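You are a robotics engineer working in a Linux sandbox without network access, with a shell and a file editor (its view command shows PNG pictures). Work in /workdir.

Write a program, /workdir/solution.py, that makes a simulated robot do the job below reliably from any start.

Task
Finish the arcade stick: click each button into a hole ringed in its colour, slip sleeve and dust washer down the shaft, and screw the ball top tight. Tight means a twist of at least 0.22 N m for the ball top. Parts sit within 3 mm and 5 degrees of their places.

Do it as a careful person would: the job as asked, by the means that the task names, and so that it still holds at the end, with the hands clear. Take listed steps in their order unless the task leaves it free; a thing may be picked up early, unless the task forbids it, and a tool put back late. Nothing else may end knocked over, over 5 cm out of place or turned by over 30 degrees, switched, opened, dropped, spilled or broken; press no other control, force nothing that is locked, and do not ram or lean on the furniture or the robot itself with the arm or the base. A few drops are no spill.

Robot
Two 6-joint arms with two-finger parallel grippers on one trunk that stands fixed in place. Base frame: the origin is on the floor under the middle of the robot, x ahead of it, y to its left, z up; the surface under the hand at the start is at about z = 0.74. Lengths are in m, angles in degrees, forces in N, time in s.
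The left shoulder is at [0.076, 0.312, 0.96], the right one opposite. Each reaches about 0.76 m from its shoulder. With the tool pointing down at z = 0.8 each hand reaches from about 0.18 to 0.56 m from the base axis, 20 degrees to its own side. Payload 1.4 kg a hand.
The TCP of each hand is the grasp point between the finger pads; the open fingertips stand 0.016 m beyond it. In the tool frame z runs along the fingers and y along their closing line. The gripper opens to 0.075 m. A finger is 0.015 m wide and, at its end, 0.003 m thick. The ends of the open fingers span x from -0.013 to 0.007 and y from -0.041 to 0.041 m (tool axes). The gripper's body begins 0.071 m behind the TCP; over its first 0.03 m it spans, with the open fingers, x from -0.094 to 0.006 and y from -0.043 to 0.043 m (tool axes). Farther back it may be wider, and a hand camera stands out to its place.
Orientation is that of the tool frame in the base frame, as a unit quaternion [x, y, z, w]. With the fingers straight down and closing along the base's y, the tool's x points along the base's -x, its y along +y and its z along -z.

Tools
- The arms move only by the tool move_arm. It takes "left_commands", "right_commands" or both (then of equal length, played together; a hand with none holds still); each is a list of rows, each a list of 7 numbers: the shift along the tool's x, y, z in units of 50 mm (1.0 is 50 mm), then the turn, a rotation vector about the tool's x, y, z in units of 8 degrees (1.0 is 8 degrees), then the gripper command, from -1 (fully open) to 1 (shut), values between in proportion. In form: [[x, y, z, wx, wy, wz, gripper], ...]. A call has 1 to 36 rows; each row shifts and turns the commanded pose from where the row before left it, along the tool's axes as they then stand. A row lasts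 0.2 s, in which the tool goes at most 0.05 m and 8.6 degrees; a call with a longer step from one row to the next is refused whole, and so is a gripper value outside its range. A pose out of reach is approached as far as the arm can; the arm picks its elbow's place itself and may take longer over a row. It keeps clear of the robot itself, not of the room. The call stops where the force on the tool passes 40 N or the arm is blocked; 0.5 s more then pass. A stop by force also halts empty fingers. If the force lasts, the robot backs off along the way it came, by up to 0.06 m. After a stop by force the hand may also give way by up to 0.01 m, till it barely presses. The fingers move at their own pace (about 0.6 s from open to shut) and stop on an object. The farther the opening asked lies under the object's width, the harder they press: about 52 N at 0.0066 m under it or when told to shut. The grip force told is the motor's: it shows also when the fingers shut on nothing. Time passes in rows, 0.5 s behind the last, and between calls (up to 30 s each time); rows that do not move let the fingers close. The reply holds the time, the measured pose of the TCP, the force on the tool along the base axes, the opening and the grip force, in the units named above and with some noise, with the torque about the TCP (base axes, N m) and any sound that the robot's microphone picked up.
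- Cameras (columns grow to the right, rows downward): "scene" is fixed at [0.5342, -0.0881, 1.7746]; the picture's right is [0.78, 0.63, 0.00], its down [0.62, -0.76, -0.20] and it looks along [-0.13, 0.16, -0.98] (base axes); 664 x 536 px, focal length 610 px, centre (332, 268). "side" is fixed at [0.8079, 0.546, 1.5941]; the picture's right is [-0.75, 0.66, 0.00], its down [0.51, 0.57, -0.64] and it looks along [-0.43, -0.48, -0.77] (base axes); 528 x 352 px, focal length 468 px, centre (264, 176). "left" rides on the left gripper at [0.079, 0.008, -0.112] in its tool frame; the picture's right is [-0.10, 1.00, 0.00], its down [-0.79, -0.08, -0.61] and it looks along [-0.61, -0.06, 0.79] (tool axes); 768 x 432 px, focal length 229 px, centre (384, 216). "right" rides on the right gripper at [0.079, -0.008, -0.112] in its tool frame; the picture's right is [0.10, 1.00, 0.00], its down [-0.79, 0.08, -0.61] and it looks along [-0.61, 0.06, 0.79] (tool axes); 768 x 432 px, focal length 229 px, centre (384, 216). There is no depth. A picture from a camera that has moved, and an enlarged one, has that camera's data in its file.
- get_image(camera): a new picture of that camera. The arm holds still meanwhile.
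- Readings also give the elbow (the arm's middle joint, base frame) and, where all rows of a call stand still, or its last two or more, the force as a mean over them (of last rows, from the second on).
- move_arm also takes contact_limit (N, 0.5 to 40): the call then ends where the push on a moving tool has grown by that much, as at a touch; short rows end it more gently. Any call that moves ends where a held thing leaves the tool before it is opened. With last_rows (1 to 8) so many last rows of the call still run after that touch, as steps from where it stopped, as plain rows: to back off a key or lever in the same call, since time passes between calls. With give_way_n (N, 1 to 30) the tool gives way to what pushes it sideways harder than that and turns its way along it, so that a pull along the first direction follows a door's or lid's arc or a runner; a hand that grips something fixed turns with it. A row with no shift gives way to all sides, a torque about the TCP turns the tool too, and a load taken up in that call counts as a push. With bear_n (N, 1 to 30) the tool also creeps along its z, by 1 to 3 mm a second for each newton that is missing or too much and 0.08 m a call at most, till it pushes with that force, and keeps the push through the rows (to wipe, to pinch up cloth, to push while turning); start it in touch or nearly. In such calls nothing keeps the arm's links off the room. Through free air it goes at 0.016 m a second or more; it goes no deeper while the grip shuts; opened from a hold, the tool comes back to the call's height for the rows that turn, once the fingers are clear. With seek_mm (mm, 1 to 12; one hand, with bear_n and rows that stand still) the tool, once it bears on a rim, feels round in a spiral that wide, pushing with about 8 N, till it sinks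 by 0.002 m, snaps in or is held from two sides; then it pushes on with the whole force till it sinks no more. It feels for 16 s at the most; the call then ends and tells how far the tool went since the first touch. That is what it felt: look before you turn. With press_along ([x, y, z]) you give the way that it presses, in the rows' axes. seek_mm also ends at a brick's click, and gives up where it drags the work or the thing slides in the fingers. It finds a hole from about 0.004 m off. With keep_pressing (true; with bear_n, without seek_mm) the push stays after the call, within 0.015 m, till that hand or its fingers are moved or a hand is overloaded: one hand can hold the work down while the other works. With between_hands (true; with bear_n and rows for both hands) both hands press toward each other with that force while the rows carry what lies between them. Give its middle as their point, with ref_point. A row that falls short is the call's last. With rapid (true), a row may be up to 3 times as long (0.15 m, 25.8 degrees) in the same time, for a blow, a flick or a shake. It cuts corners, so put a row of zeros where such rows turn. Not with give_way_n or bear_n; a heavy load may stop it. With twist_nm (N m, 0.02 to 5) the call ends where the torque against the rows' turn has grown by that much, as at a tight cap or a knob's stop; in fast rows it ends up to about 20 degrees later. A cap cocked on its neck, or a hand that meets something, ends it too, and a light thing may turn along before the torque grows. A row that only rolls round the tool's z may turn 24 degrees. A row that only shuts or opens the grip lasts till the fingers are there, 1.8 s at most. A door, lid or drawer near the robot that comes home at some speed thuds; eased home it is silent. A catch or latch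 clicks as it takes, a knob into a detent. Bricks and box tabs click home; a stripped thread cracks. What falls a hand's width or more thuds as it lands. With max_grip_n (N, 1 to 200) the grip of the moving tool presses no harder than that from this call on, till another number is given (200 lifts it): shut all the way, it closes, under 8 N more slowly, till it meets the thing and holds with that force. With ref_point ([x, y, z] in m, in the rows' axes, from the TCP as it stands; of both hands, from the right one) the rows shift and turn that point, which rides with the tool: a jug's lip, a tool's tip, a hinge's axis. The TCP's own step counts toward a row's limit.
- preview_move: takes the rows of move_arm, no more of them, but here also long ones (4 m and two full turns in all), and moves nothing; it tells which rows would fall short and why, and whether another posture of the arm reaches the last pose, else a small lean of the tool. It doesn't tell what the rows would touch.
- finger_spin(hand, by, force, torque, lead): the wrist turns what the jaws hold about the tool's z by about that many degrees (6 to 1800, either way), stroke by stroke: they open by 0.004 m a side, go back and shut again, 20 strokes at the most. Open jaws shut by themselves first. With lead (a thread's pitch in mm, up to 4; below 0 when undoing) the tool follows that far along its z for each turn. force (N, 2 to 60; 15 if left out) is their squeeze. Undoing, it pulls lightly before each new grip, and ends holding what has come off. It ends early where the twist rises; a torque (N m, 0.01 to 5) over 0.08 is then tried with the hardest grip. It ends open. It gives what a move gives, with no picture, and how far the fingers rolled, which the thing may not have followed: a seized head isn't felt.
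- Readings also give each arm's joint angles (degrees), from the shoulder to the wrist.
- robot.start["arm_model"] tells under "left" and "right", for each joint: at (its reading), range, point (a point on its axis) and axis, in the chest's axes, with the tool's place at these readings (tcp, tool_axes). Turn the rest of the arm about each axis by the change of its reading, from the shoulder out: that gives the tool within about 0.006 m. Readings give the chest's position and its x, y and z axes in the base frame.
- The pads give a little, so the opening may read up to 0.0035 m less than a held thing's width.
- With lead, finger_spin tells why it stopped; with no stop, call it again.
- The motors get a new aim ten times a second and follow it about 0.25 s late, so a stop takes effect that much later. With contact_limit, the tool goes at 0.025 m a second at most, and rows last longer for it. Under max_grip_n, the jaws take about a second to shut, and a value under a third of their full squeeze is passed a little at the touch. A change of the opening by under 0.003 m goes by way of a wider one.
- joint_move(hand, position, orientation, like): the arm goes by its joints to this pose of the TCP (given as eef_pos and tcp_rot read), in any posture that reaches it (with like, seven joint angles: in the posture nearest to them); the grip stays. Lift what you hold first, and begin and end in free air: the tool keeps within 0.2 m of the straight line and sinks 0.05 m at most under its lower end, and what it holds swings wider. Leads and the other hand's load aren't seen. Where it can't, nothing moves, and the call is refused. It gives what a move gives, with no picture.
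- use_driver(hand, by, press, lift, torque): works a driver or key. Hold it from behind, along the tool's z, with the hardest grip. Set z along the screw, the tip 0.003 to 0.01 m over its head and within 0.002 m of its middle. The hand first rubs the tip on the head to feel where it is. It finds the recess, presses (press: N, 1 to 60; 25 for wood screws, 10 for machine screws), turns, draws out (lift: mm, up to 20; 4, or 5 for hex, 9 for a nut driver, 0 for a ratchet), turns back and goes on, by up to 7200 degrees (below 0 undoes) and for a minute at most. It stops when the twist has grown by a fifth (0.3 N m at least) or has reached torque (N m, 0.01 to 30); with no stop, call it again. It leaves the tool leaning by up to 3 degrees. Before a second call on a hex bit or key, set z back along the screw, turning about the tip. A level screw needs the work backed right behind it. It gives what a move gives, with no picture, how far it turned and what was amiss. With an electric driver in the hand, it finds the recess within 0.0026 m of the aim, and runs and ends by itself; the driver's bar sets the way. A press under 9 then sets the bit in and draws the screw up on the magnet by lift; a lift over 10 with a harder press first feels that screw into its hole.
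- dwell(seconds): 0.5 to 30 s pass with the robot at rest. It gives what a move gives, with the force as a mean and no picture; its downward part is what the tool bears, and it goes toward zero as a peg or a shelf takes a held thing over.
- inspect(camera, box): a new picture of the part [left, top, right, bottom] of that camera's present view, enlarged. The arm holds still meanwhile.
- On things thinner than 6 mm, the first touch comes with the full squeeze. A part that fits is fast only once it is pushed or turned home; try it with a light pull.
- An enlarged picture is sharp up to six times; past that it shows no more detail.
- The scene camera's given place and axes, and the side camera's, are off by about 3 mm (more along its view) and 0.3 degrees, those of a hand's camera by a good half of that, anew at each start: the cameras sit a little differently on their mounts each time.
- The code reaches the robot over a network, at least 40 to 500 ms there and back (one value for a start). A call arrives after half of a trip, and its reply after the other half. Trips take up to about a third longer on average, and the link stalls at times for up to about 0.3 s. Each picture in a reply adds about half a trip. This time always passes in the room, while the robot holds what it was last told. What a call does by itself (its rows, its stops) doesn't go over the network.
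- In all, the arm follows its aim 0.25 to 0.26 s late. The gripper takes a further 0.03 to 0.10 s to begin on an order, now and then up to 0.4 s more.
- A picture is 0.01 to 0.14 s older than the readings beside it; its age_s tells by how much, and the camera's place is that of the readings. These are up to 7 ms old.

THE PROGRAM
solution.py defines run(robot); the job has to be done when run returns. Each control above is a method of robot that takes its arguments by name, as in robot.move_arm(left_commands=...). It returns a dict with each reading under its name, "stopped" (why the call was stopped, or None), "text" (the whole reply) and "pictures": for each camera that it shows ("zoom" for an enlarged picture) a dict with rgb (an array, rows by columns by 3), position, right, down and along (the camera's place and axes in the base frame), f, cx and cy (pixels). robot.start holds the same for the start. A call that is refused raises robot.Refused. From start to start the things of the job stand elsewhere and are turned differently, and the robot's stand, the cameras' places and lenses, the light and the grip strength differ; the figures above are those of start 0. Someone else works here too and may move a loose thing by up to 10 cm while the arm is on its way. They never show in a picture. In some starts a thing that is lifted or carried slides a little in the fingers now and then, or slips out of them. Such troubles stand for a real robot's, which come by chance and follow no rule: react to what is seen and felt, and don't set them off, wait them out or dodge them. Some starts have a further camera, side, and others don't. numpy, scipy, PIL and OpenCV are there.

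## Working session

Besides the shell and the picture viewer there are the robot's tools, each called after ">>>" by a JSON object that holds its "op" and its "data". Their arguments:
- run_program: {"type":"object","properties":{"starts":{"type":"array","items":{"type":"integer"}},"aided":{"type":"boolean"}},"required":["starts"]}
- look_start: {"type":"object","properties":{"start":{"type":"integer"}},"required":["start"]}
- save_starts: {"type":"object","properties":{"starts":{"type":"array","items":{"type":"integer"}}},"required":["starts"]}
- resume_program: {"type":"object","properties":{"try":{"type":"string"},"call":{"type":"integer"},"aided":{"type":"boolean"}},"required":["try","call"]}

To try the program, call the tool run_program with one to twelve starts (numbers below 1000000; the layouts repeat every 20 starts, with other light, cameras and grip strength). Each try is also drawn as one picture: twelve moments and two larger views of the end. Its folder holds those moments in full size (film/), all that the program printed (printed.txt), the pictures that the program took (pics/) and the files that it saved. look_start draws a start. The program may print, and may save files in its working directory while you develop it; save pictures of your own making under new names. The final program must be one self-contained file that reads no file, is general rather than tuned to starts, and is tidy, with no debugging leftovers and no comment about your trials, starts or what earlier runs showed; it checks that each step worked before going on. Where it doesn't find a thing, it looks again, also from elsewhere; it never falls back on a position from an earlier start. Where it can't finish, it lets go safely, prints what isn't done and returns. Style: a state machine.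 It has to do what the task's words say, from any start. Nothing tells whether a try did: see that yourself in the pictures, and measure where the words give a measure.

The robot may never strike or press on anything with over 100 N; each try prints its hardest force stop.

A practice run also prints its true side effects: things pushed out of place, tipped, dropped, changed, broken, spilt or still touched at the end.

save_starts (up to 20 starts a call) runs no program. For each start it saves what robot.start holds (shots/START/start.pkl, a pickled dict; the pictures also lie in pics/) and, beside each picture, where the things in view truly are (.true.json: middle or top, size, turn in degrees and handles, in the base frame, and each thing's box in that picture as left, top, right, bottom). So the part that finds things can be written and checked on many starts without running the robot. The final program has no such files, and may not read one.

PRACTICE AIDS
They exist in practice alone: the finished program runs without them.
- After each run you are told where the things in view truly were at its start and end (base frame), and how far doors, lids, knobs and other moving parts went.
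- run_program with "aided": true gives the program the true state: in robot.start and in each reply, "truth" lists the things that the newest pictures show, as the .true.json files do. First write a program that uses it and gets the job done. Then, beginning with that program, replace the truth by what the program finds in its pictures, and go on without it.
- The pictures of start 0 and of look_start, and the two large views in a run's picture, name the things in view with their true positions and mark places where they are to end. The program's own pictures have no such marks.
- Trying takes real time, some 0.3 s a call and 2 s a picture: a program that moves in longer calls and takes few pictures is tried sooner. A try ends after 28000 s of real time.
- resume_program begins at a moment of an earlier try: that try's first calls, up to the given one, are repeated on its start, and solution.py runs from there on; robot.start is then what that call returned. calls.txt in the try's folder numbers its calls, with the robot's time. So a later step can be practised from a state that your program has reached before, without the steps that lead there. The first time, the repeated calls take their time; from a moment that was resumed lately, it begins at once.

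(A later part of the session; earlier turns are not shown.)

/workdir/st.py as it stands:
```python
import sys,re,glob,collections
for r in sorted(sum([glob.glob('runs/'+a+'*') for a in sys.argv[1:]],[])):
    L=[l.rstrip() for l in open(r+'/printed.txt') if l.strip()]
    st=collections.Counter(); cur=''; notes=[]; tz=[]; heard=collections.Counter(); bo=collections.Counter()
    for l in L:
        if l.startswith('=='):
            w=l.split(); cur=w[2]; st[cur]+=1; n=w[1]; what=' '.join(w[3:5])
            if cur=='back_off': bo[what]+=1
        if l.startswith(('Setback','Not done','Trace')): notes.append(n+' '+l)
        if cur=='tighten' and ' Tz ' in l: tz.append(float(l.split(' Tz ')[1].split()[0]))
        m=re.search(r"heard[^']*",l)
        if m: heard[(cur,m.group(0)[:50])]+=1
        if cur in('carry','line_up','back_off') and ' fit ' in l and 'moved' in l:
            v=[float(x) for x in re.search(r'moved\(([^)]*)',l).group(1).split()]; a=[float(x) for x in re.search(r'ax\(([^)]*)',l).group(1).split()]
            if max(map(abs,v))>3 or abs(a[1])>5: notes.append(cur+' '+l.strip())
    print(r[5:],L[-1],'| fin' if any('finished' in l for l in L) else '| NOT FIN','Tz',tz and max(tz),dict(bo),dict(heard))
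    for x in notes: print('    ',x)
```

```bash
cd /workdir && cat src/c_job.py
```

```text
# ---------------------------------------------------------------------------------- the job

@dataclass(eq=False)
class Part:
    """A loose part and its pose in the case frame."""
    kind: Kind
    pose: np.ndarray

    @property
    def centre(self):
        return apply(self.pose, middle(self.kind))

    @property
    def grip_point(self):
        return apply(self.pose, UP * self.kind.grip_z)


@dataclass(eq=False)
class Seat:
    """Where a part goes. Its foot is lined up at the height gate, within tolerance, and let go at release."""
    kind: Kind
    point: np.ndarray
    gate: float
    release: float
    tolerance: float
    hole: Hole = None


BUTTON_SEATS = [Seat(BUTTONS[hole.colour], hole.centre, 3, -8, 1.1, hole) for hole in HOLES]
SHAFT_SEATS = [Seat(SLEEVE, SHAFT, SHAFT_TOP + 2.5, 13, 0.8),
               Seat(WASHER, SHAFT, SLEEVE.height + 3.5, 8, 0.9),
               Seat(BALL, SHAFT, SHAFT_TOP + 2.5, SHAFT_TOP - 4, 0.7)]
HOOK_OFFSET, HOOK_TIP = -2.6, 14  # how the washer is set off and tipped as it comes down beside the sleeve
ON_PANEL = 3.5  # a sleeve or washer that is seen lower than this lies on the panel
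BALL_HOME = SHOULDER_TOP + 1.5  # a ball top that is seen lower than this has reached the shaft's shoulder
TIGHTENING_TORQUE = 0.36  # N m: the 0.22 that are asked for and a margin for the reading's error
SETBACKS_PER_SEAT, SETBACKS_IN_ALL = 7, 30


def box_distance(points, centre, half):
    out = np.abs(points - centre) - half
    return np.linalg.norm(np.maximum(out, 0), axis=1) + np.minimum(out.max(1), 0)


def post_distance(points, centre, radius, half_height):
    flat = np.column_stack([np.linalg.norm((points - centre)[:, :2], axis=1), points[:, 2] - centre[2]])
    return box_distance(flat, 0, np.array([radius, half_height]))


class Job:
    """The state machine. Each state is a method that returns the next state or raises Trouble.

    survey (search) -> plan -> (gauge) approach -> grasp -> carry -> line_up (hook) -> insert (back_off), then
        drop_in -> press                    for a button,
        let_down                            for the sleeve and the washer,
        start_thread -> screw -> tighten    for the ball top,
    and plan again, which ends in finish -> report. Trouble leads to withdraw, put_back or retreat,
    and a seat that was left half done is taken up again in revisit.
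    """

    def __init__(self, robot):
        self.robot = robot
        self.hands = [Hand(robot, side) for side in ("left", "right")]
        self.todo = BUTTON_SEATS + SHAFT_SEATS
        self.begun = {}  # seats to which a part has been carried, done or not, with the hand and its lean
        self.pressed = set()
        self.loose, self.misses, self.searched = [], [], False
        self.setbacks, self.tries = Counter(), 0
        self.hand = self.part = self.seat = None
        self.held = None  # the held part's pose in the tool's frame
        self.picked_at = None  # the hand's readings as it took the part
        self.lean = self.swing = 0.0
        self.ball_height, self.free_torques = 0.0, []
        found = find_case(View(robot.start["pictures"]["scene"]), [])
        self.set_case(found[0] if found else shift(SEARCH_MIDDLE))  # till it is seen, this only aims the search

    def work(self, state):
        while state:
            try:
                state = state()
            except (Trouble, self.robot.Refused, ValueError, cv2.error) as trouble:
                print(f"Setback in {state.__name__}: {trouble}")
                self.setbacks[self.seat] += 1
                state = self.after_setback(state)

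    def after_setback(self, state):
        """A held part is tried again as it is, and only now and then set down and gripped anew."""
        last_resorts = {self.put_back: self.retreat, self.retreat: self.finish, self.finish: self.report}
        if state in last_resorts or self.held is None:
            return last_resorts.get(state, self.retreat)
        return self.withdraw if self.setbacks[self.seat] % 4 else self.put_back

    def set_case(self, case):
        self.case = case
        for hand in self.hands:
            hand.base = inverse(case)
            hand.pose = hand.told

    @property
    def filled(self):
        """The holes in which a button sits or may sit."""
        return [seat.hole for seat in self.begun if seat.hole and (seat is not self.seat or self.held is None)]

    # ------------------------------------------------------------------ seeing

    def look(self, slack_mm, slack_deg, afresh=False):
        """Takes a picture with the working hand and corrects its pose by the rings, where they show."""
        hand = self.hand
        view = hand.picture()
        fingers = view.hidden
        if self.held is not None:
            kind, pose = self.seat.kind, inverse(hand.eye) @ self.held
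            view.hidden = lambda points: fingers(points) | behind_part(points, np.zeros(3), kind, pose, 1.5)
        guess = inverse(view.pose) @ vote_case(view) if afresh else inverse(hand.camera)
        fit = fit_panel(view, guess, self.filled, inverse(hand.eye)[:3, 3], slack_mm, slack_deg)
        view.hidden = fingers
        hand.located = fit is not None
        if fit and afresh:
            self.set_case(view.pose @ guess)
        if fit:
            hand.pose = inverse(hand.eye @ fit.pose)
        return view

    def locate(self, slack_mm=3, slack_deg=1):
        """Finds the hand's pose at a place from which the rings have to show."""
        for search in ((slack_mm, slack_deg), (10, 3), (8, 3, True)):
            self.look(*search)
            if self.hand.located:
                return
        raise Trouble("the rings can't be made out")

    def close_up(self, point, radius):
        """An enlarged picture of a place, in which the fingers and the case hide what lies behind them."""
        hand = self.hand
        view = hand.picture(apply(inverse(hand.pose), point), radius)
        fingers, camera = view.hidden, hand.camera
        view.hidden = lambda points: fingers(points) | behind_case(apply(camera, points), camera[:3, 3])
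        return view

    def see_part(self, slack_mm):
        """Corrects the pose of the part that is to be picked up."""
        hand, part = self.hand, self.part
        view = self.close_up(part.centre, 22 + slack_mm)
        fit = fit_part(view, part.kind, inverse(hand.camera) @ part.pose, slack_mm, 2)
        if not fit:
            self.misses.append(part.pose[:3, 3])
            raise Trouble(f"the {part.kind.name} isn't where it was seen")
        part.pose = hand.camera @ fit.pose

    def feel_held(self):
        if self.held is not None and self.hand.opening < self.seat.kind.width - 6:
            self.held = None
            raise Trouble(f"the {self.seat.kind.name} has slipped out of the fingers")

    def see_held(self):
        """Measures how the part sits in the fingers."""
        hand, kind = self.hand, self.seat.kind
        self.feel_held()
        view = hand.picture(apply(self.held, middle(kind)), 25)
        best = None
        for slack_mm, slack_deg in ((3, 3), (8, 15)):
            fit = fit_part(view, kind, inverse(hand.eye) @ self.held, slack_mm, 0.01 if kind is BALL else slack_deg)
            if fit and (not best or fit.share > best.share):
                best = fit
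            if best and best.share > 0.75:
                break
        if not best:
            raise Trouble(f"the {kind.name} can't be made out in the fingers")
        self.held = hand.eye @ best.pose

    def see_placed(self, height):
        """The height of the part's foot on its seat's axis, near an expected one, or None if it isn't there."""
        kind, point = self.seat.kind, self.seat.point
        guess = shift(point + UP * height)
        view, camera = self.close_up(apply(guess, middle(kind)), 28), self.hand.camera
        fit = fit_part(view, kind, inverse(camera) @ guess, 4, 0.01 if kind is BALL else 2)
        if not fit:
            return None
        rise = UP * kind.grip_z if self.seat.hole else middle(kind)
        eye, sight = camera[:3, 3], apply(camera @ fit.pose, rise) - camera[:3, 3]
        nearest = eye + sight * ((point - eye)[:2] @ sight[:2]) / (sight[:2] @ sight[:2]) - point
        return nearest[2] - rise[2] if length(nearest[:2]) < 2.5 else None

    def wanted(self, kind):
        """How many more loose parts of a kind there have to be."""
        return (sum(seat.kind is kind and seat not in self.begun for seat in self.todo)
                - sum(part.kind is kind for part in self.loose))

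    def collect(self, views):
        """Adds the likeliest sightings of the parts that are still wanted to the loose ones."""
        def doubt(point):
            return 0.2 * ((ground(point) == 0) + sum(length(point - miss) < 15 for miss in self.misses))
        for kind in filter(self.wanted, KINDS):
            sightings = [(score - doubt(point), point)
                         for view, case in views for score, point in find_loose(view, case, kind, self.filled)]
            for score, point in sorted(sightings, key=lambda sighting: -sighting[0]):
                part = Part(kind, shift(point))
                apart = all(length(part.centre - other.centre) > 0.6 * other.kind.width for other in self.loose)
                if score > 0.25 and apart and self.wanted(kind):
                    self.loose.append(part)

    # ------------------------------------------------------------------ moving

    def beside_board(self, hand, x, y, z, heading):
        """A pose beyond the hand's own end of the board, with x and z in the base frame."""
        return hand.base @ frame(tool_rotation(hand.sign * heading, 5), (x, self.case[1, 3] + hand.sign * y, z))

    def park(self, hand):
        if not hand.parked:
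            goal = self.beside_board(hand, 255, 390, 960, 0)
            hand.parked = hand.go(raised(hand.pose, goal[2, 3] - 55), goal)

    def posts(self):
        """What stands up from the panel and the board: centre, radius and half height of each."""
        ball_on = SHAFT_SEATS[-1] in self.begun and self.held is None
        posts = [(SHAFT, 7, SHAFT_TOP + 30 * ball_on)] + [(hole.centre, hole.radius, 8) for hole in self.filled]
        return posts + [(part.centre, part.kind.width / 2, part.kind.height / 2 + 2)
                        for part in self.loose if part is not self.part]

    def travel(self, goal, opening=None):
        """Goes up, across and down, just high enough for the fingers and their load to pass over everything."""
        hand = self.hand
        way = np.linspace(hand.pose[:3, 3], goal[:3, 3], 25)
        tops = [centre[2] + half for centre, radius, half in self.posts()
                if np.linalg.norm((way - centre)[:, :2], axis=1).min() < radius + 45]
        height = max(tops + [4]) + 11 + (18 if self.held is None else length(self.held[:3, 3]) + 3)
        arrived = hand.go(raised(hand.pose, height), raised(goal, height), goal,
                          opening=opening, pace=35 if self.held is None else 25)
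        self.feel_held()
        if not arrived or length(hand.lag()) > MOST_LAG:
            raise Trouble("the hand didn't get through")

    def take_up(self, hand):
        """Makes a hand the working one: the other is parked, its camera measured and its pose found."""
        for other in self.hands:
            if other is not hand:
                self.park(other)
        fresh = hand.parked or hand is not self.hand
        self.hand = hand
        for place in ((245, 400, 850, 20), (215, 385, 835, 35), (270, 420, 885, 10)):
            if not hand.calibrated:
                hand.go(self.beside_board(hand, *place))
                hand.calibrate()
        if not hand.calibrated:
            raise Trouble(f"the {hand.side} fingertips can't be made out")
        if fresh:
            self.overlook()

    def overlook(self):
        """Finds the hand's pose from high over the panel, after each setback from another place."""
        x, y, z = ((-50, 110, 110), (-70, 70, 140), (-20, 150, 130))[sum(self.setbacks.values()) % 3]
        point = np.array([x, y * self.hand.sign - 40, z], float)
        self.travel(frame(tool_rotation(self.hand.heading(point), 20), point))
        self.locate(8, 3)

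    def clearance(self, pose, opening):
        """How far the gripper stays from the case, the shaft and the other parts."""
        points = apply(pose, gripper_points(opening))
        distances = [box_distance(points, UP * -30, np.append(CASE_HALF, 30))]
        return min(distance.min() for distance in distances + [post_distance(points, *post) for post in self.posts()])

    def grasp_pose(self, swing):
        rotation = tool_rotation(self.hand.heading(self.part.centre) + swing, self.lean)
        return placed(rotation, self.part.kind.pad, self.part.grip_point)

    def best_swing(self):
        """The turn of the hand about the upright that leaves the most room round the part."""
        kind = self.part.kind

        def cost(swing):
            pose = self.grasp_pose(swing)
            room = self.clearance(pose, kind.width + 2 * kind.gap)
            return 2 * max(6 - room, 0) + abs(swing) / 40 + max(LEAST_BEND - self.hand.bend(shift(UP * 30) @ pose), 0)
        return min(range(-90, 91, 10), key=cost)

    @staticmethod
    def least_lean(hand, part, seat):
        """The least lean of the fingers with which the arm reaches both the part and its seat, or None."""
        places = [(part.grip_point + UP * 30, 0), (seat.point + UP * (seat.gate + seat.kind.grip_z + 12), 0)]
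        if seat.kind is BALL:
            places += [(seat.point + UP * 45, swing) for swing in (-45, 45)]
        for lean in range(10, 47):
            if all(hand.bend(placed(tool_rotation(hand.heading(point) + swing, lean), seat.kind.pad, point))
                   >= LEAST_BEND - max(lean - 30, 0) for point, swing in places):
                return lean
        return None

    def ways(self, seats):
        """Pairs seats with loose parts so that the arms stretch least: hand, part, seat and lean of each pair."""
        efforts, ways = np.full((len(seats), len(self.loose)), 1e6), {}
        for (row, seat), (column, part), hand in product(enumerate(seats), enumerate(self.loose), self.hands):
            lean = self.least_lean(hand, part, seat) if part.kind is seat.kind else None
            if lean is not None:
                crossing = part.centre[1] * hand.sign < 0
                effort = lean ** 2 + 150 * crossing + length(part.centre - seat.point) ** 2 / 1000
                if effort < efforts[row, column]:
                    efforts[row, column], ways[row, column] = effort, (hand, part, seat, lean)
        return [ways[pair] for pair in zip(*linear_sum_assignment(efforts)) if pair in ways]

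    def over_seat(self, tool_point, height, swing=0):
        """The tool's pose that has a point of it at a height over the seat, turned about the upright."""
        rotation = tool_rotation(self.hand.heading(self.seat.point) + swing, self.lean)
< truncated lines 305-351 >
...gh the ball is on the shaft."""
        self.hand.grip(BALL.width + 28)
        self.held = None
        self.locate()
        height = self.see_placed(self.ball_height)
        if height is None:
            raise Trouble("the ball top isn't on the shaft")
        self.ball_height = height

    def grip_ball(self, swing, force):
        self.stroke(self.ball_height - 2, swing)
        self.hand.trim()
        self.hand.grip(0, max_grip_n=force)
        if abs(self.hand.opening - BALL.width + 1) > 3:
            raise Trouble("the grip missed the ball top")

    def done(self):
        self.todo.remove(self.seat)
        return self.plan

    # ------------------------------------------------------------------ states: finding and fetching

    def survey(self):
        """Finds the case and the loose parts with the fixed cameras, with the hands out of the way."""
        for hand in self.hands:
            self.park(hand)
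        self.loose, self.searched = [], False
        for camera in [name for name in ("scene", "side") if name in self.robot.start["pictures"]]:
            view = View(self.robot.get_image(camera=camera)["pictures"][camera])
            found = find_case(view, self.filled)
            if not found:
                continue
            if not self.loose:
                self.set_case(found[0])
            spots = apply(found[1], [(0, y, BOARD_Z) for y in (-225, 0, 225)])
            tiles = [zoomed(self.robot, camera, view.focal, view.centre, view.size, spot, 170) for spot in spots]
            self.collect([(tile, found[1]) for tile in tiles])
            if not any(map(self.wanted, KINDS)):
                break
        return self.plan

    def search(self):
        """Looks for what the fixed cameras don't show with the hand cameras, over both ends of the board."""
        self.searched = True
        for hand in filter(lambda _: any(map(self.wanted, KINDS)), self.hands):
            self.take_up(hand)
            views = []
            for x, y in ((-70, 120), (-70, 250), (-10, 190)):
                self.travel(frame(tool_rotation(0, 15), (x, y * hand.sign, 100)), opening=75)
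                views.append((self.look(8, 3), inverse(hand.camera)))
            self.collect(views)
        return self.plan

    def plan(self):
        """Chooses the next seat, the part for it and the hand. The buttons come first, in any order."""
        if sum(hand.heard("pop") for hand in self.hands):
            self.todo = BUTTON_SEATS + [seat for seat in self.todo if not seat.hole]
            raise Trouble("a button has popped up, so all have to be pressed again")
        hopeful = [seat for seat in self.todo if self.setbacks[seat] < SETBACKS_PER_SEAT]
        seats = [seat for seat in hopeful if seat.hole] or [seat for seat in self.todo if not seat.hole][:1]
        if not seats or seats[0] not in hopeful or sum(self.setbacks.values()) >= SETBACKS_IN_ALL:
            return self.finish
        self.tries = 0
        self.seat = min(seats, key=lambda seat: seat not in self.begun)
        if self.seat in self.begun:
            hand, self.lean = self.begun[self.seat]
            self.take_up(hand)
            return self.revisit
        ways = self.ways(seats)
        if not ways and not self.searched:
            return self.search
        if not ways:
            raise Trouble(f"no {self.seat.kind.name} is in sight and in reach")
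        hand, self.part, self.seat, self.lean = min(
            ways, key=lambda way: (self.setbacks[way[2]], way[0] is not self.hand, way[1].centre[0]))
        self.take_up(hand)
        return self.gauge if self.seat.kind is BALL else self.approach

    def gauge(self):
        """Swings the empty hand over the shaft, to learn the part of its error that turns with the wrist."""
        hand, height, sightings = self.hand, SHAFT_TOP + 10, []
        self.travel(self.over_seat(BALL.pad, height + BALL.grip_z), opening=BALL.width + 28)
        for side in (1, -1):
            self.stroke(height, side * self.stroke_reach())
            self.locate(5, 1.5)
            sightings.append(np.column_stack([hand.told[:3, :2], hand.offset]))
        change, seen = sightings[0] - sightings[1], hand.pose
        hand.skew[:2] += np.linalg.lstsq(change[:, :2], change[:, 2], rcond=None)[0]
        hand.pose = seen
        self.stroke(height, 0)
        return self.approach

    def approach(self):
        part, kind = self.part, self.part.kind
        self.swing = self.best_swing()
        for room in (110, 30) if ground(part.centre) == TABLE_Z else (30,):
            hover = shift(UP * (kind.height - kind.grip_z + room)) @ self.grasp_pose(self.swing)
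            self.travel(hover, kind.width + 2 * kind.gap)
            self.look(6, 2)
            self.see_part(14)
        return self.grasp

    def grasp(self):
        hand, part, kind = self.hand, self.part, self.part.kind
        stages = [(0, 1.3 if kind is WASHER else 2.5)]
        if not self.seat.hole:
            stages.insert(0, (kind.height - kind.grip_z + 9, 6))
        for height, tolerance in stages:
            for step in range(6):
                hand.nudge(shift(UP * height) @ self.grasp_pose(self.swing), kind.pad, 0.9 if step else 1.0)
                self.see_part(4)
                miss = apply(hand.pose, kind.pad) - part.grip_point - UP * height
                if length(miss[:2]) < 2.4 and abs(miss[2]) < tolerance:
                    break
            else:
                if length(miss) > tolerance + 2.5:
                    raise Trouble(f"the fingers don't get round the {kind.name}")
        hand.grip(0, max_grip_n=200)
        if abs(hand.opening - kind.width + 1) > 3:
            raise Trouble(f"the grip missed the {kind.name}")
        self.held = inverse(hand.pose) @ shift(part.pose[:3, 3])
        self.held[1, 3] -= apply(self.held, UP * kind.grip_z)[1]
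        self.picked_at = hand.read
        self.loose.remove(part)
        self.begun[self.seat] = hand, self.lean
        return self.carry

    def carry(self):
        self.travel(self.held_pose(self.seat.point + UP * (14 if self.seat.hole else SHAFT_TOP + 12)))
        self.see_held()
        return self.line_up

    # ------------------------------------------------------------------ states: fitting

    def line_up(self):
        seat, checked = self.seat, False
        outward, tip = (HOOK_OFFSET, HOOK_TIP) if seat.kind is WASHER else (0, 0)

        def there(step):
            miss = self.foot() - (outward, 0, seat.gate)
            return length(miss[:2]) < seat.tolerance + 0.05 * step and -5 < miss[2] < 2.5
        for step in range(20):
            self.locate()
            if not checked and there(step):
                self.see_held()
                checked = True
            if there(step):
                return self.hook if seat.kind is WASHER else self.insert
            foot = self.foot()
            caution = 8 if length(foot[:2] - (outward, 0)) > 3.5 else 0.3 * max(foot[2] - seat.gate - 10, 0)
            self.steer(outward, seat.gate + caution, tip)
        return self.back_off

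    def hook(self):
        """Lowers the near edge of the tipped washer's hole beside the sleeve and slides the rest over it."""
        self.steer(2 * HOOK_OFFSET, SLEEVE.height - 3, HOOK_TIP, 1.0)
        for _ in range(7):
            self.locate()
            outward, aside, height = self.foot()
            if height < SLEEVE.height - 3.5:
                return self.insert
            if outward > 2.2:
                break
            self.hand.push(self.seat_frame()[:3, :3] @ (2.2, -aside, -1.2), pace=2)
        return self.back_off

    def insert(self):
        seat = self.seat
        for step in range(8):
            height = self.foot()[2]
            if height < seat.release + 2.5:
                return self.drop_in if seat.hole else self.start_thread if seat.kind is BALL else self.let_down
            if self.hand.lag()[2] > 7:
                break
            self.steer(0, max(height - (10 if step else 7.5), seat.release), gain=1.0)
            self.locate()
        return self.back_off

    def back_off(self):
        """Lifts a part that has met a rim and comes down on the seat anew, with the joints' friction as before."""
        self.tries += 1
        if self.tries > 8:
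            raise Trouble(f"the {self.seat.kind.name} doesn't go on")
        self.hand.go(*(self.held_pose(self.seat.point + UP * (self.seat.gate + room)) for room in (26, 11)), pace=8)
        self.see_held()
        return self.line_up

    def drop_in(self):
        """Lets the button drop into its hole. Opened wider or lower, the fingers would wedge between its neighbours."""
        self.hand.grip(self.seat.kind.width + 3.5)
        self.held = None
        return self.press

    def press(self):
        """Clicks the button home with the shut fingertips, which slide on it the more they lean."""
        hand, tip = self.hand, TIP - (1 + self.lean / 12, 0, 0)
        hand.go(self.over_seat(tip, 26), pace=12)
        hand.grip(0)
        self.locate()
        hand.nudge(self.over_seat(tip, 12), tip, 1.0)
        clicked = False
        for depth in (20, 10, 10):
            miss = (self.seat.point - apply(hand.pose, tip))[:2]
            if not clicked and length(miss) < 7:
                hand.push((*miss, -depth), pace=4)
                clicked = hand.heard("snap")
        hand.go(self.over_seat(tip, 30), opening=45, pace=15)
        self.locate()
        height, again = self.see_placed(SEATED_Z), self.seat in self.pressed
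        self.pressed.add(self.seat)
        if not (clicked or again) or height is None or height > SEATED_Z + (2.5 if clicked else 0.7):
            raise Trouble(f"the {self.seat.kind.name} hasn't clicked in")
        return self.done()

    def let_down(self):
        """Lets the sleeve or the washer slide the rest of the way and checks that it lies on the panel."""
        hand, kind = self.hand, self.seat.kind
        hand.grip(kind.width + 10)
        self.held = None
        hand.push(UP * 30, pace=15)
        self.locate()
        height = self.see_placed(0)
        if height is None or height > ON_PANEL:
            raise Trouble(f"the {kind.name} isn't down on the panel")
        return self.done()

    def start_thread(self):
        """Gives the ball its first turn and tries with a light pull whether the thread has taken."""
        self.ball_height = SHAFT_TOP - 3
        self.stroke(self.ball_height - 4, -self.stroke_reach(), twist_nm=0.2)
        self.feel_held()
        if self.comes_loose(13):
            return self.back_off
        self.hand.push(UP * self.hand.lag()[2])
        self.let_go_of_ball()
        self.tries = 0
        return self.screw

    def screw(self):
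        """One stroke down the thread, with a light grip. The ball is home when the twist rises near the shoulder."""
        reach = self.stroke_reach()
        self.grip_ball(reach, 15)
        free = self.stroke(self.ball_height - 4, -reach, twist_nm=0.2)
        if free and self.ball_height > BALL_HOME:
            self.free_torques.append(self.hand.torque[2])
        self.let_go_of_ball()
        self.tries += 1
        turns = self.tries * reach / 180
        if self.ball_height < BALL_HOME and (not free or turns > 9):
            return self.tighten
        if turns > 12:
            raise Trouble("the ball top doesn't run down its thread")
        return self.screw

    def tighten(self):
        """Turns the ball on in small steps till the wrist bears the torque, over and above its own friction."""
        hand, torques = self.hand, [0.0]
        friction = np.clip(np.median(self.free_torques or [0.15]), 0, 0.25)
        self.grip_ball(30, 200)
        while len(torques) < 20 and np.mean(torques[-2:]) < TIGHTENING_TORQUE:
            hand.twist(-3, BALL.pad)
            torques.append(hand.torque[2] - friction)
        self.let_go_of_ball()
        if np.mean(torques[-2:]) < TIGHTENING_TORQUE or self.ball_height > BALL_HOME:
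            raise Trouble("the ball top isn't tight")
        return self.done()

    # ------------------------------------------------------------------ states: recovering and ending

    def withdraw(self):
        """Lifts the held part clear for a new try. One that is fast on its seat is let go and looked at."""
        if not self.comes_loose(26):
            return self.retreat
        self.tries = 0
        self.overlook()
        return self.carry

    def put_back(self):
        """Sets the held part down where it came from, or the sleeve, whose peg is easily missed, on the bare board."""
        hand = self.hand

        def over_place(height):
            if self.seat.kind is SLEEVE:
                return self.held_pose(np.array([-10, 220 * hand.sign, BOARD_Z + height]))
            return shift(UP * height) @ hand.pose_at(self.picked_at)
        if self.comes_loose(26):
            self.travel(over_place(14))
            for height in (9, 5, 2, -1):
                self.look(6, 2)
                hand.nudge(over_place(height), self.held[:3, 3])
            del self.begun[self.seat]
        return self.retreat

    def retreat(self):
        """Lets go and lifts the hand clear, to look at everything anew."""
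        hand, self.held = self.hand, None
        if hand and not hand.parked:
            hand.grip(min(hand.opening + 12, 75))
            hand.go(raised(hand.pose, 100), pace=20)
        return self.survey

    def revisit(self):
        """Looks at a seat at which a step broke off and goes on from what is found there."""
        seat, kind = self.seat, self.seat.kind
        self.travel(self.over_seat(kind.pad, seat.gate + kind.height + 15), opening=kind.width + 28)
        self.locate(5, 1.5)
        lowest = SEATED_Z if seat.hole else SHOULDER_TOP if kind is BALL else 0
        sightings = (self.see_placed(height) for height in np.arange(lowest, seat.gate - 3, 6))
        height = next((height for height in sightings if height is not None), None)
        if height is None:
            del self.begun[seat]
            return self.retreat
        if kind is BALL:
            self.ball_height = height
            return self.screw
        if seat.hole and height < seat.release + 2.5:
            return self.press
        if not seat.hole and height < ON_PANEL:
            return self.done()
        self.part = Part(kind, shift(seat.point + UP * height))
        self.loose.append(self.part)
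        return self.approach

    def finish(self):
        for hand in self.hands:
            if not hand.parked:
                hand.grip(min(hand.opening + 12, 75))
                self.park(hand)
        return self.report

    def report(self):
        missing = ", ".join(seat.kind.name for seat in self.todo)
        print(f"Not done: {missing}" if missing else "The arcade stick is finished.")


def run(robot):
    job = Job(robot)
    job.work(job.survey)
```

```bash
cd /workdir && sed -n 300,355p src/c_job.py; ls runs | tail -14; cat tr.sh; cat mk.sh
```

```text
        return [ways[pair] for pair in zip(*linear_sum_assignment(efforts)) if pair in ways]

    def over_seat(self, tool_point, height, swing=0):
        """The tool's pose that has a point of it at a height over the seat, turned about the upright."""
        rotation = tool_rotation(self.hand.heading(self.seat.point) + swing, self.lean)
        return placed(rotation, tool_point, self.seat.point + UP * height)

    def held_pose(self, foot):
        """The tool's pose that has the held part upright with its foot at a point."""
        rotation = tool_rotation(self.hand.heading(foot), self.lean)
        axis = rotation @ self.held[:3, 2]
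        rotation = turn(unit(np.cross(axis, UP)) * angle_between(axis, UP)) @ rotation
        return placed(rotation, self.held[:3, 3], foot)

    def seat_frame(self):
        """The frame at the seat whose x is the direction in which the arm stretches out."""
        return frame(turn(UP * self.hand.heading(self.seat.point)), self.seat.point)

    def steer(self, outward, height, tip=0, gain=0.9):
        """Moves the held part's foot toward a place of the seat's frame, with its near side tipped down."""
        seat = self.seat_frame()
        foot = apply(seat, (outward, 0, height))
        self.hand.nudge(turn_about(foot, -tip * seat[:3, 1]) @ self.held_pose(foot), self.held[:3, 3], gain)
        self.feel_held()

    def foot(self):
        """Where the held part's foot is in the seat's frame."""
        return (inverse(self.seat_frame()) @ self.hand.pose @ self.held)[:3, 3]

    def comes_loose(self, pull):
        """Pulls at the held part, by aiming that far above it, and tells whether it rises."""
        hand = self.hand
        height = hand.pose[2, 3]
        hand.push(UP * (pull + hand.lag()[2]), pace=5)
        return hand.pose[2, 3] > height + 4

    def stroke_reach(self):
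        """How far the hand can swing either way round the ball."""
        def bend(swing):
            return min(self.hand.bend(self.over_seat(BALL.pad, SHAFT_TOP + 12, side * swing)) for side in (-1, 1))
        return max((swing for swing in range(35, 91, 5) if bend(swing) >= LEAST_BEND - 3), default=30)

    def stroke(self, height, end, **options):
        """Swings the hand round the shaft to an angle, with the pads on a ball whose foot is at a height."""
        closing = (inverse(self.seat_frame()) @ self.hand.pose)[:3, 1]
        start = np.degrees(np.arctan2(-closing[0], closing[1]))
        poses = [self.over_seat(BALL.pad, height + BALL.grip_z, swing)
                 for swing in np.linspace(start, end, int(abs(end - start) / 33) + 2)[1:]]
        return self.hand.go(*poses, pace=10, pivot=BALL.pad, **options)

    def let_go_of_ball(self):
        """Opens the fingers wide and measures how high the ball is on the shaft."""
        self.hand.grip(BALL.width + 28)
        self.held = None
        self.locate()
        height = self.see_placed(self.ball_height)
024_start1019
025_start1000
026_start123452
026_start150210
026_start262331
026_start31408
026_start403552
026_start518773
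026_start640994
026_start77129
026_start777015
026_start802240
026_start915462
026_start988695
#!/bin/bash
grep -E "^==|Setback|finished|Not done|END|Trace|  case" runs/$1/printed.txt | awk '/^==/{printf "%s:%s ",$2,$3; next} {print "\n   " substr($0,1,210)}' | grep -v "^$" | sed 's/ *case ([^)]*)/   /; s/, 0)/)/g' | cut -c1-230
#!/bin/bash
# usage: mk.sh [extra dev file] | mk.sh final
cd /workdir
if [ "$1" = final ]; then cat src/a_vision.py src/b_hand.py src/c_job.py > solution.py; else cat src/a_vision.py src/b_hand.py src/c_job.py src/z_dev.py $1 > solution.py; fi
python -c "import solution" && wc -l solution.py
```

```bash
cd /workdir && cat src/b_hand.py
```

```text
# ---------------------------------------------------------------------------------- hands

TIP = np.array([7.0, 0.0, 16.0])
LEAST_BEND = 48
MOST_LAG = 14


class Trouble(Exception):
    """A step didn't work."""


def tool_rotation(heading, lean):
    """Fingers down with a level closing line, their tips leaning toward the heading."""
    return turn(UP * heading) @ turn([0, -lean, 0]) @ np.diag([-1.0, 1.0, -1.0])


def placed(rotation, tool_point, target):
    """The pose of that rotation which brings a point of the tool to the target."""
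    return frame(rotation, target - rotation @ tool_point)


def finger_thickness(z):
    return np.interp(z, (-50, -10, 16), (24, 7.5, 3))


def gripper_points(opening):
    """Points on the skin of the fingers, the gripper's body and its camera, in the tool's frame."""
    points = [(x, y, -71) for x in (6, -44, -94) for y in (-43, 0, 43)]
    points += [(79 + x, y, -100) for x in (-15, 15) for y in (-22, 22)]
    for z in np.linspace(16, -56, 13):
        flank, thick = -4 - 0.78 * (16 - z), finger_thickness(z)
        points += [(x, side * (opening / 2 + y), z) for side in (-1, 1)
                   for x, y in ((7, 0), (7, thick), (flank / 2, thick / 2 + 2), (flank, 3))]
    return np.array(points, float)


class Hand:
    """One arm with its gripper and camera. Its poses are in the case frame.

    read is what the motors tell and aim what they were told, both in the base frame. The true tool
    lies off the reading by offset and tilt, and by skew, which turns with the wrist.
    """

    def __init__(self, robot, side):
        self.robot, self.side, self.sign = robot, side, 1 if side == "left" else -1
        self.base = np.eye(4)
        self.offset, self.tilt, self.skew = np.zeros(3), np.eye(3), np.zeros(3)
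        self.sounds = set()
        self.take(robot.start)
        self.aim = self.read.copy()
        self.order = self.opening
        self.mount = inverse(self.read) @ View(robot.start["pictures"][side]).pose
        self.eye = self.mount.copy()
        self.calibrated = self.located = self.parked = False
        self.wide = None

        model = robot.start["arm_model"][side]
        chest = frame(np.array(robot.start["chest axes"]).T, 1000 * np.array(robot.start["chest position"]))
        root, shoulder, _, elbow, wrist = apply(chest, 1000 * np.array(model["point"][:5]))
        self.root = np.append(root[:2], shoulder[2])
        self.shoulder_offset = length(shoulder - self.root)
        self.links = length(elbow - shoulder), length(wrist - elbow)
        self.wrist = apply(inverse(self.read), wrist)

    @property
    def told(self):
        return self.base @ self.read @ shift(self.skew)

    def pose_at(self, read):
        told = self.base @ read @ shift(self.skew)
        return frame(self.tilt @ told[:3, :3], told[:3, 3] + self.offset)

    @property
    def pose(self):
        return self.pose_at(self.read)

    @pose.setter
    def pose(self, seen):
        self.offset, self.tilt = seen[:3, 3] - self.told[:3, 3], seen[:3, :3] @ self.told[:3, :3].T

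    @property
    def camera(self):
        return self.pose @ self.eye

    def take(self, reply):
        rotation = Rotation.from_quat(reply[self.side + "_tcp_rot"]).as_matrix()
        self.read = frame(rotation, 1000 * np.array(reply[self.side + "_eef_pos"]))
        self.opening = 1000 * reply[self.side + "_grip_width"]
        self.torque = np.array(reply[self.side + "_torque"])
        for line in reply["text"].splitlines():
            if line.startswith("heard"):
                self.sounds.update(line.replace(",", " ").split()[1:])

    def heard(self, sound):
        """Whether there has been such a sound since this was last asked."""
        there = sound in self.sounds
        self.sounds.discard(sound)
        return there

    def heading(self, point):
        """The direction in which the arm stretches out to a point."""
        x, y, _ = point - apply(self.base, self.root)
        return np.degrees(np.arctan2(y, x))

    def bend(self, pose):
        """The elbow's bend at a tool pose. A nearly straight arm can't hold still."""
        x, y, z = apply(pose, self.wrist) - apply(self.base, self.root)
        upper, lower = self.links
        cosine = ((np.hypot(x, y) - self.shoulder_offset) ** 2 + z * z - upper ** 2 - lower ** 2) / (2 * upper * lower)
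        return np.degrees(np.arccos(np.clip(cosine, -1, 1)))

    def rows_to(self, aim, pace, pivot=(0, 0, 0)):
        """Rows that carry a point of the tool straight to where it is at the new aim."""
        start, way = self.aim, apply(aim, pivot) - apply(self.aim, pivot)
        swing = turn_vector(aim[:3, :3] @ start[:3, :3].T)
        count = int(max(length(way) / pace, length(swing) / 8)) + 1
        rows = []
        for share in np.arange(1, count + 1) / count:
            pose = placed(turn(swing * share) @ start[:3, :3], pivot, apply(start, pivot) + way * share)
            step, self.aim = inverse(self.aim) @ pose, pose
            rows += self.still_rows(1)
            rows[-1][:6] = (*(step[:3, 3] / 50).tolist(), *(turn_vector(step[:3, :3]) / 8).tolist())
        return rows

    def still_rows(self, count, opening=None):
        if opening is not None:
            self.order = opening
        return [[0.0] * 6 + [float(np.clip(1 - self.order / 37.5, -1, 1))] for _ in range(count)]

    def play(self, rows, **options):
        """Runs rows and tells whether all were carried out. If not, the aim is taken from the readings."""
        self.parked = False
        for first in range(0, len(rows), 36):
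            reply = self.robot.move_arm(**{self.side + "_commands": rows[first:first + 36]}, **options)
            self.take(reply)
            if reply["stopped"] or "out of reach" in reply["text"]:
                self.aim = self.read.copy()
                return False
        return True

    def aim_for(self, pose):
        return inverse(self.base) @ frame(self.tilt.T @ pose[:3, :3], pose[:3, 3] - self.offset) @ shift(-self.skew)

    def lag(self):
        """How far the tool is from its aim, in the case's axes."""
        return self.base[:3, :3] @ (self.read - self.aim)[:3, 3]

    def trim(self):
        """In free air, takes half of the lag for an error of the reckoned aim, so that none builds up."""
        self.aim = shift((self.read - self.aim)[:3, 3] / 2) @ self.aim

    def go(self, *poses, opening=None, pace=35, pivot=(0, 0, 0), **options):
        self.still_rows(0, opening)
        return self.play([row for pose in poses for row in self.rows_to(self.aim_for(pose), pace, pivot)], **options)

    def push(self, offset, pace=10):
        """Shifts the aim from where it is now."""
        return self.play(self.rows_to(shift(self.base[:3, :3].T @ offset) @ self.aim, pace))

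    def twist(self, degrees, tool_point):
        """Turns the aim about the upright through a point of the tool and waits for the arm."""
        aim = turn_about(apply(self.aim, tool_point + self.skew), UP * degrees) @ self.aim
        return self.play(self.rows_to(aim, 10, tool_point) + self.still_rows(2))

    def nudge(self, goal, tool_point, gain=0.9):
        """Adds what is missing to the goal to the aim, which overcomes the joints' friction step by step."""
        if length(self.lag()) > MOST_LAG:
            raise Trouble("something holds the hand up")
        to_base = self.base[:3, :3].T
        swing = turn_vector(goal[:3, :3] @ self.pose[:3, :3].T)
        miss = apply(goal, tool_point) - apply(self.pose, tool_point)
        aim = turn_about(apply(self.aim, tool_point), to_base @ swing * gain * (length(swing) > 0.8)) @ self.aim
        return self.play(self.rows_to(shift(to_base @ miss * gain) @ aim, 6, tool_point))

    def grip(self, opening, **options):
        self.play(self.still_rows(1, opening), **options)

    def picture(self, point=None, radius=None):
        """The camera's picture, or an enlarged one of what lies within a radius of a point of the tool's frame."""
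        if point is None:
            view = View(self.robot.get_image(camera=self.side)["pictures"][self.side])
            self.wide = view.focal, view.centre, view.size
        else:
            view = zoomed(self.robot, self.side, *self.wide, apply(inverse(self.eye), point), radius)
        self.read = view.pose @ inverse(self.mount)
        view.hidden = self.covers(self.opening)
        return view

    def covers(self, opening):
        """A test of which points of the camera's frame lie behind the fingers or the gripper's body."""
        eye = self.eye.copy()

        def hidden(points):
            sight = points @ eye[:3, :3].T
            share = (TIP[0] - eye[0, 3]) / np.minimum(sight[:, 0], -1e-6)
            _, y, z = (eye[:3, 3] + sight * share[:, None]).T
            out = np.abs(y) - opening / 2
            finger = (z < TIP[2] + 1.5) & (out > -0.4 - 0.1 * np.maximum(8 - z, 0)) & (out < finger_thickness(z) + 1.5)
            return (share < 1) & (finger | (z < -60))
        return hidden

    def calibrate(self):
        """Measures where the camera sits against the fingertips, which have to be over a bright ground."""
        self.picture()
        to_camera, sightings = inverse(self.mount), []
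        for opening in (75, 20):
            self.grip(opening)
            view = self.picture(TIP, 45)
            for side in (-1, 1):
                tip = TIP + (0, side * (self.opening / 2 + 1.7), 0)
                sightings.append((view, tip, find_fingertip(view, apply(to_camera, tip))))
        if any(pixel is None for _, _, pixel in sightings):
            return False
        result = least_squares(lambda offset: np.concatenate(
            [view.project(apply(to_camera, tip + offset)) - pixel for view, tip, pixel in sightings]), np.zeros(3))
        self.calibrated = np.abs(result.fun).max() < 1.6 and length(result.x) < 12
        if self.calibrated:
            self.eye = shift(-result.x) @ self.mount
        return self.calibrated


def zoomed(robot, camera, focal, centre, size, point, radius):
    """An enlarged picture of what lies within a radius of a point of the camera's frame."""
    half = size * np.clip(radius * focal / point[2] / size[1], 1 / 12, 1 / 2)
    pixel = np.clip(centre + focal * point[:2] / point[2], half, size - half)
    box = [int(round(value)) for value in (*(pixel - half), *(pixel + half))]
    return View(robot.inspect(camera=camera, box=box)["pictures"]["zoom"])


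def find_fingertip(view, expected):
    """The pixel of the end of the dark finger that rises into the picture, before wood, near an expected point."""
    scale = view.focal / expected[2]
    pixel = view.project(expected) + (0, 4 * scale)
    for reach in (12, 6):
        corner = np.maximum(pixel - reach * scale, 0).astype(int)
        (left, top), (right, bottom) = corner, (corner + 2 * reach * scale).astype(int)
        patch = cv2.GaussianBlur(view.rgb[top:bottom, left:right] @ np.float32([1, 0, -0.4]), (0, 0), 1)
        patch = np.clip(cv2.resize(patch, None, fx=4, fy=4, interpolation=cv2.INTER_CUBIC), 0, 255).astype(np.uint8)
        count, labels = cv2.connectedComponents(cv2.threshold(patch, 0, 1, cv2.THRESH_BINARY_INV + cv2.THRESH_OTSU)[1])
        along_bottom = np.bincount(labels[-1], minlength=count)
        along_bottom[0] = 0
        rows, columns = np.nonzero(labels == along_bottom.argmax())
        if not along_bottom.any() or rows.min() == 0:
            return None
        end = rows < rows.min() + 4 * 1.2 * scale
        pixel = corner + np.array([columns[end].mean() + 0.5, rows.min()]) / 4
    return pixel
```

```bash
cd /workdir && for s in 403552 31408 123452 777015; do echo "#### $s"; ./tr.sh 026_start$s; done; python st.py 026
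```

```text
#### 403552
#0:survey 
    [('red b', '(-2.2 -189.1 -50.0)'), ('red b', '(-65.9 254.9 -50.0)'), ('yello', '(-66.2 -253.1 -50.0)'), ('yello', '(-2.0 -254.0 -50.0)'), ('blue ', '(-66.8 -188.7 -50.0)'
#6:plan #14:approach #17:grasp #22:carry #24:line_up #30:insert #34:drop_in #35:press #43:plan #43:approach #46:grasp #49:carry #51:line_up #59:insert #63:drop_in #64:press #72:plan #72:approach #75:grasp #78:carry #80:line_up #88
   Setback in approach: the yellow button isn't where it was seen
#104:retreat #106:survey 
    [('red b', '(-65.9 255.1 -50.0)'), ('yello', '(-49.7 -195.5 -50.0)'), ('blue ', '(-2.2 255.7 -50.0)'), ('green', '(-2.2 191.8 -50.0)'), ('green', '(-65.8 190.9 -50.0)', 0
#111:plan #113:approach #116:grasp #119:carry #121:line_up #129:insert #133:back_off #135:line_up #139:insert #143:back_off #145:line_up #149:insert #153:back_off #155:line_up #163:insert #167:back_off #169:line_up #175:insert #17
   Setback in back_off: the white button doesn't go on
#221:withdraw #224:carry #226:line_up #232:insert #236:drop_in #237:press #246:plan #246:approach #249:grasp #252:carry #254:line_up #262:insert #264:drop_in #265:press #273:plan #282:approach #285:grasp #288:carry #290:line_up #3
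   The arcade stick is finished.
   END calls 683 wall 921
#### 31408
#0:survey 
    [('red b', '(-1.2 -190.4 -50.0)'), ('red b', '(-65.6 254.8 -50.0)'), ('yello', '(-66.4 -252.9 -50.0)'), ('yello', '(-2.0 -253.9 -50.0)'), ('blue ', '(-65.2 -190.4 -50.0)',
#6:plan #14:approach #17:grasp #20:carry #22:line_up #30:insert #34:drop_in #35:press #43:plan #43:approach #46:grasp #49:carry #51:line_up #59:insert #63:drop_in #64:press #72:plan #72:approach #75:grasp #78:carry #80:line_up #86
   Setback in press: the green button hasn't clicked in
#280:retreat #282:survey 
    [('blue ', '(-1.6 254.8 -50.0)'), ('dust ', '(66.8 254.4 -39.0)'), ('ball ', '(48.0 176.0 -50.0)'), ('sleev', '(79.2 205.6 -50.0)')]
#287:plan #289:revisit #292:press #302:plan #302:approach #305:grasp #308:carry #310:line_up #318:insert #322:back_off #324:line_up #330:insert #334:drop_in #335:press #343:plan #343:approach #346:grasp #351:carry #353:line_up #35
   The arcade stick is finished.
   END calls 526 wall 684
#### 123452
#0:survey 
    [('red b', '(-66.5 255.7 -50.0)'), ('red b', '(-2.3 -189.5 -50.0)'), ('yello', '(-2.0 -254.5 -50.0)'), ('yello', '(-66.0 -254.5 -50.0)'), ('blue ', '(-67.0 -189.7 -50.0)'
#6:plan #14:approach #17:grasp #24:carry #26:line_up #46:insert #50:drop_in #51:press #60:plan #60:approach #63:grasp #66:carry #68:line_up #74:insert #78:drop_in #79:press #88:plan #88:approach 
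   Setback in approach: the red button isn't where it was seen
#91:retreat #93:survey 
    [('red b', '(-66.5 255.7 -50.0)'), ('red b', '(-54.2 -184.9 -50.0)'), ('yello', '(-2.0 -254.5 -50.0)'), ('blue ', '(-2.3 255.4 -50.0)'), ('green', '(-2.3 191.4 -50.0)', 0
#98:plan #100:approach #103:grasp #106:carry #108:line_up #116:insert #120:drop_in #121:press #129:plan #129:approach #132:grasp #137:carry #139:line_up #147:insert #151:drop_in #152:press #160:plan #160:approach #163:grasp #166:c
   Setback in approach: the sleeve isn't where it was seen
#374:retreat #376:survey 
    [('dust ', '(66.8 252.7 -39.0)'), ('ball ', '(48.7 175.1 -50.0)'), ('sleev', '(78.0 206.7 -50.0)')]
#381:plan #383:approach #386:grasp #391:carry #393:line_up #411:insert #417:let_down #421:plan #421:approach #424:grasp #441:carry #443:line_up #457:hook #469:insert #473:let_down #477:plan #477:gauge #483:approach #486:grasp #491
   The arcade stick is finished.
   END calls 602 wall 812
#### 777015
#0:survey 
    [('red b', '(-65.4 255.6 -50.0)'), ('red b', '(-0.6 -190.6 -50.0)'), ('yello', '(-0.8 -254.5 -50.0)'), ('yello', '(-65.7 -254.4 -50.0)'), ('blue ', '(-0.9 255.9 -50.0)',
#6:plan #14:approach #17:grasp #20:carry #22:line_up #28:insert #30:back_off #32:line_up #38:insert #42:drop_in #43:press #51:plan #51:approach #54:grasp #57:carry #59:line_up #65:insert #69:drop_in #70:press #78:plan #78:approach
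   Setback in approach: the white button isn't where it was seen
#196:retreat #198:survey 
    [('red b', '(-65.4 255.4 -50.0)'), ('blue ', '(-0.9 255.9 -50.0)'), ('green', '(-1.4 191.4 -50.0)'), ('white', '(59.4 -194.8 -50.0)'), ('dust ', '(66.3 254.3 -39.0)')
#203:plan #211:approach #214:grasp #217:carry #219:line_up #233:insert #237:back_off #239:line_up #247:insert #251:drop_in #252:press #260:plan #260:approach #263:grasp #266:carry #268:line_up #274:insert #278:drop_in #279:press #
   The arcade stick is finished.
   END calls 633 wall 921
026_start123452 END calls 602 wall 812 | fin Tz 0.45 {'green button': 1, 'blue button': 1} {('press', 'heard: snap'): 10}
     #88 Setback in approach: the red button isn't where it was seen
     #371 Setback in approach: the sleeve isn't where it was seen
026_start150210 END calls 524 wall 757 | fin Tz 0.45 {'blue button': 1, 'green button': 1} {('press', 'heard: snap'): 10}
026_start262331 END calls 517 wall 774 | fin Tz 0.48 {'green button': 1} {('press', 'heard: snap'): 10}
     #122 Setback in approach: the yellow button isn't where it was seen
026_start31408 END calls 526 wall 684 | fin Tz 0.45 {'blue button': 1} {('press', 'heard: snap'): 10}
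     #272 Setback in press: the green button hasn't clicked in
026_start403552 END calls 683 wall 921 | fin Tz 0.46 {'white button': 9, 'sleeve left': 4} {('press', 'heard: snap'): 10}
     #101 Setback in approach: the yellow button isn't where it was seen
     #221 Setback in back_off: the white button doesn't go on
026_start518773 END calls 527 wall 744 | fin Tz 0.47 {'yellow button': 1, 'sleeve left': 1} {('press', 'heard: snap'): 10}
026_start640994 END calls 518 wall 689 | fin Tz 0.46 {} {('press', 'heard: snap'): 10}
026_start77129 END calls 521 wall 829 | fin Tz 0.48 {'sleeve left': 1} {('press', 'heard: snap'): 10}
026_start777015 END calls 633 wall 921 | fin Tz 0.7 {'yellow button': 1, 'red button': 1, 'sleeve left': 1} {('press', 'heard: snap'): 10}
     #193 Setback in approach: the white button isn't where it was seen
026_start802240 END calls 512 wall 815 | fin Tz 0.46 {'ball top': 1} {('press', 'heard: snap'): 10}
026_start915462 END calls 501 wall 777 | fin Tz 0.5 {} {('press', 'heard: snap'): 10}
026_start988695 END calls 568 wall 864 | fin Tz 0.48 {'green button': 2} {('press', 'heard: snap'): 10}
```

```bash
cd /workdir && grep -n "tighten" runs/026_start777015/printed.txt | head; awk '/^==.*tighten/{p=1} p' runs/026_start777015/printed.txt | cut -c1-220 | head -60
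```

```text
788:== #617 tighten ball top left (-6.0 85.0) lean 18 swing -40 tries 20
== #617 tighten ball top left (-6.0 85.0) lean 18 swing -40 tries 20
  #618 691s l at(-7.4 85.7 48.2) lag(1.7 0.3 3.1) 0.5 F(2.3 -1.8 -0.1) Tz -0.03 w 63.2 elb 73  
  #619 692s l at(-7.7 85.8 47.8) lag(0.6 0.3 1.1) 0.4 F(-1.8 2.1 0.7) Tz -0.04 w 33.5 elb 72  
  #620 693s l at(-7.6 86.2 47.7) lag(0.5 0.4 1.0) 1.8 F(-1.4 -1.2 0.4) Tz 0.15 w 33.5 elb 73  
  #621 695s l at(-6.8 86.4 48.0) lag(1.3 0.4 1.3) 2.3 F(3.1 -1.7 1.7) Tz 0.20 w 33.5 elb 74  
  #622 696s l at(-6.9 87.0 48.2) lag(1.1 0.9 1.5) 2.2 F(0.3 -0.3 0.8) Tz 0.21 w 33.5 elb 74  
  #623 697s l at(-7.2 86.7 48.3) lag(0.8 0.4 1.6) 2.6 F(0.8 -1.3 2.4) Tz 0.27 w 33.5 elb 75  
  #624 698s l at(-6.9 87.1 48.2) lag(0.9 0.7 1.5) 3.0 F(-0.5 0.5 1.4) Tz 0.32 w 33.5 elb 75  
  #625 700s l at(-6.8 87.3 48.2) lag(1.0 0.7 1.5) 3.1 F(-0.5 0.9 0.6) Tz 0.34 w 33.5 elb 75  
  #626 701s l at(-6.7 87.4 47.9) lag(1.0 0.6 1.2) 3.4 F(0.3 -0.1 0.5) Tz 0.37 w 33.5 elb 75  
  #627 702s l at(-6.6 87.6 47.8) lag(0.9 0.7 1.1) 3.4 F(-1.2 -0.7 0.8) Tz 0.46 w 33.5 elb 75  
  #628 703s l at(-6.2 87.5 48.5) lag(1.2 0.4 1.8) 4.0 F(3.3 -7.0 1.4) Tz 0.70 w 33.5 elb 75  
  #629 704s l at(-8.8 85.6 47.6) lag(-1.3 -1.5 0.9) 1.0 F(-1.6 0.6 -0.5) Tz 0.04 w 63.7 elb 76  
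    #630 pnp 206 0.89 jump(-1.0 -1.5 -0.2) 0.2
    #631 fit ball top 0.98 tool(-0.3 3.1 6.6) ax(-18.5 -1.6) moved(0.2 0.1 -0.1)
    placed 25.257662695157563 -> 25.20329837883098
== #631 plan ball top left (-6.0 85.0) lean 18 swing -40 tries 20
== #631 finish ball top left (-6.0 85.0) lean 18 swing -40 tries 20
  #632 706s l at(-10.2 84.4 45.7) lag(-1.7 -1.1 -0.8) 0.9 F(0.5 0.2 1.1) Tz 0.05 w 75.0 elb 76  
  #633 709s l at(-203.8 407.4 162.5) lag(-1.1 -1.9 0.5) 0.4 F(2.1 -0.2 1.6) Tz 0.01 w 75.0 elb 122  
== #633 report ball top left (-6.0 85.0) lean 18 swing -40 tries 20
The arcade stick is finished.
END calls 633 wall 921
```

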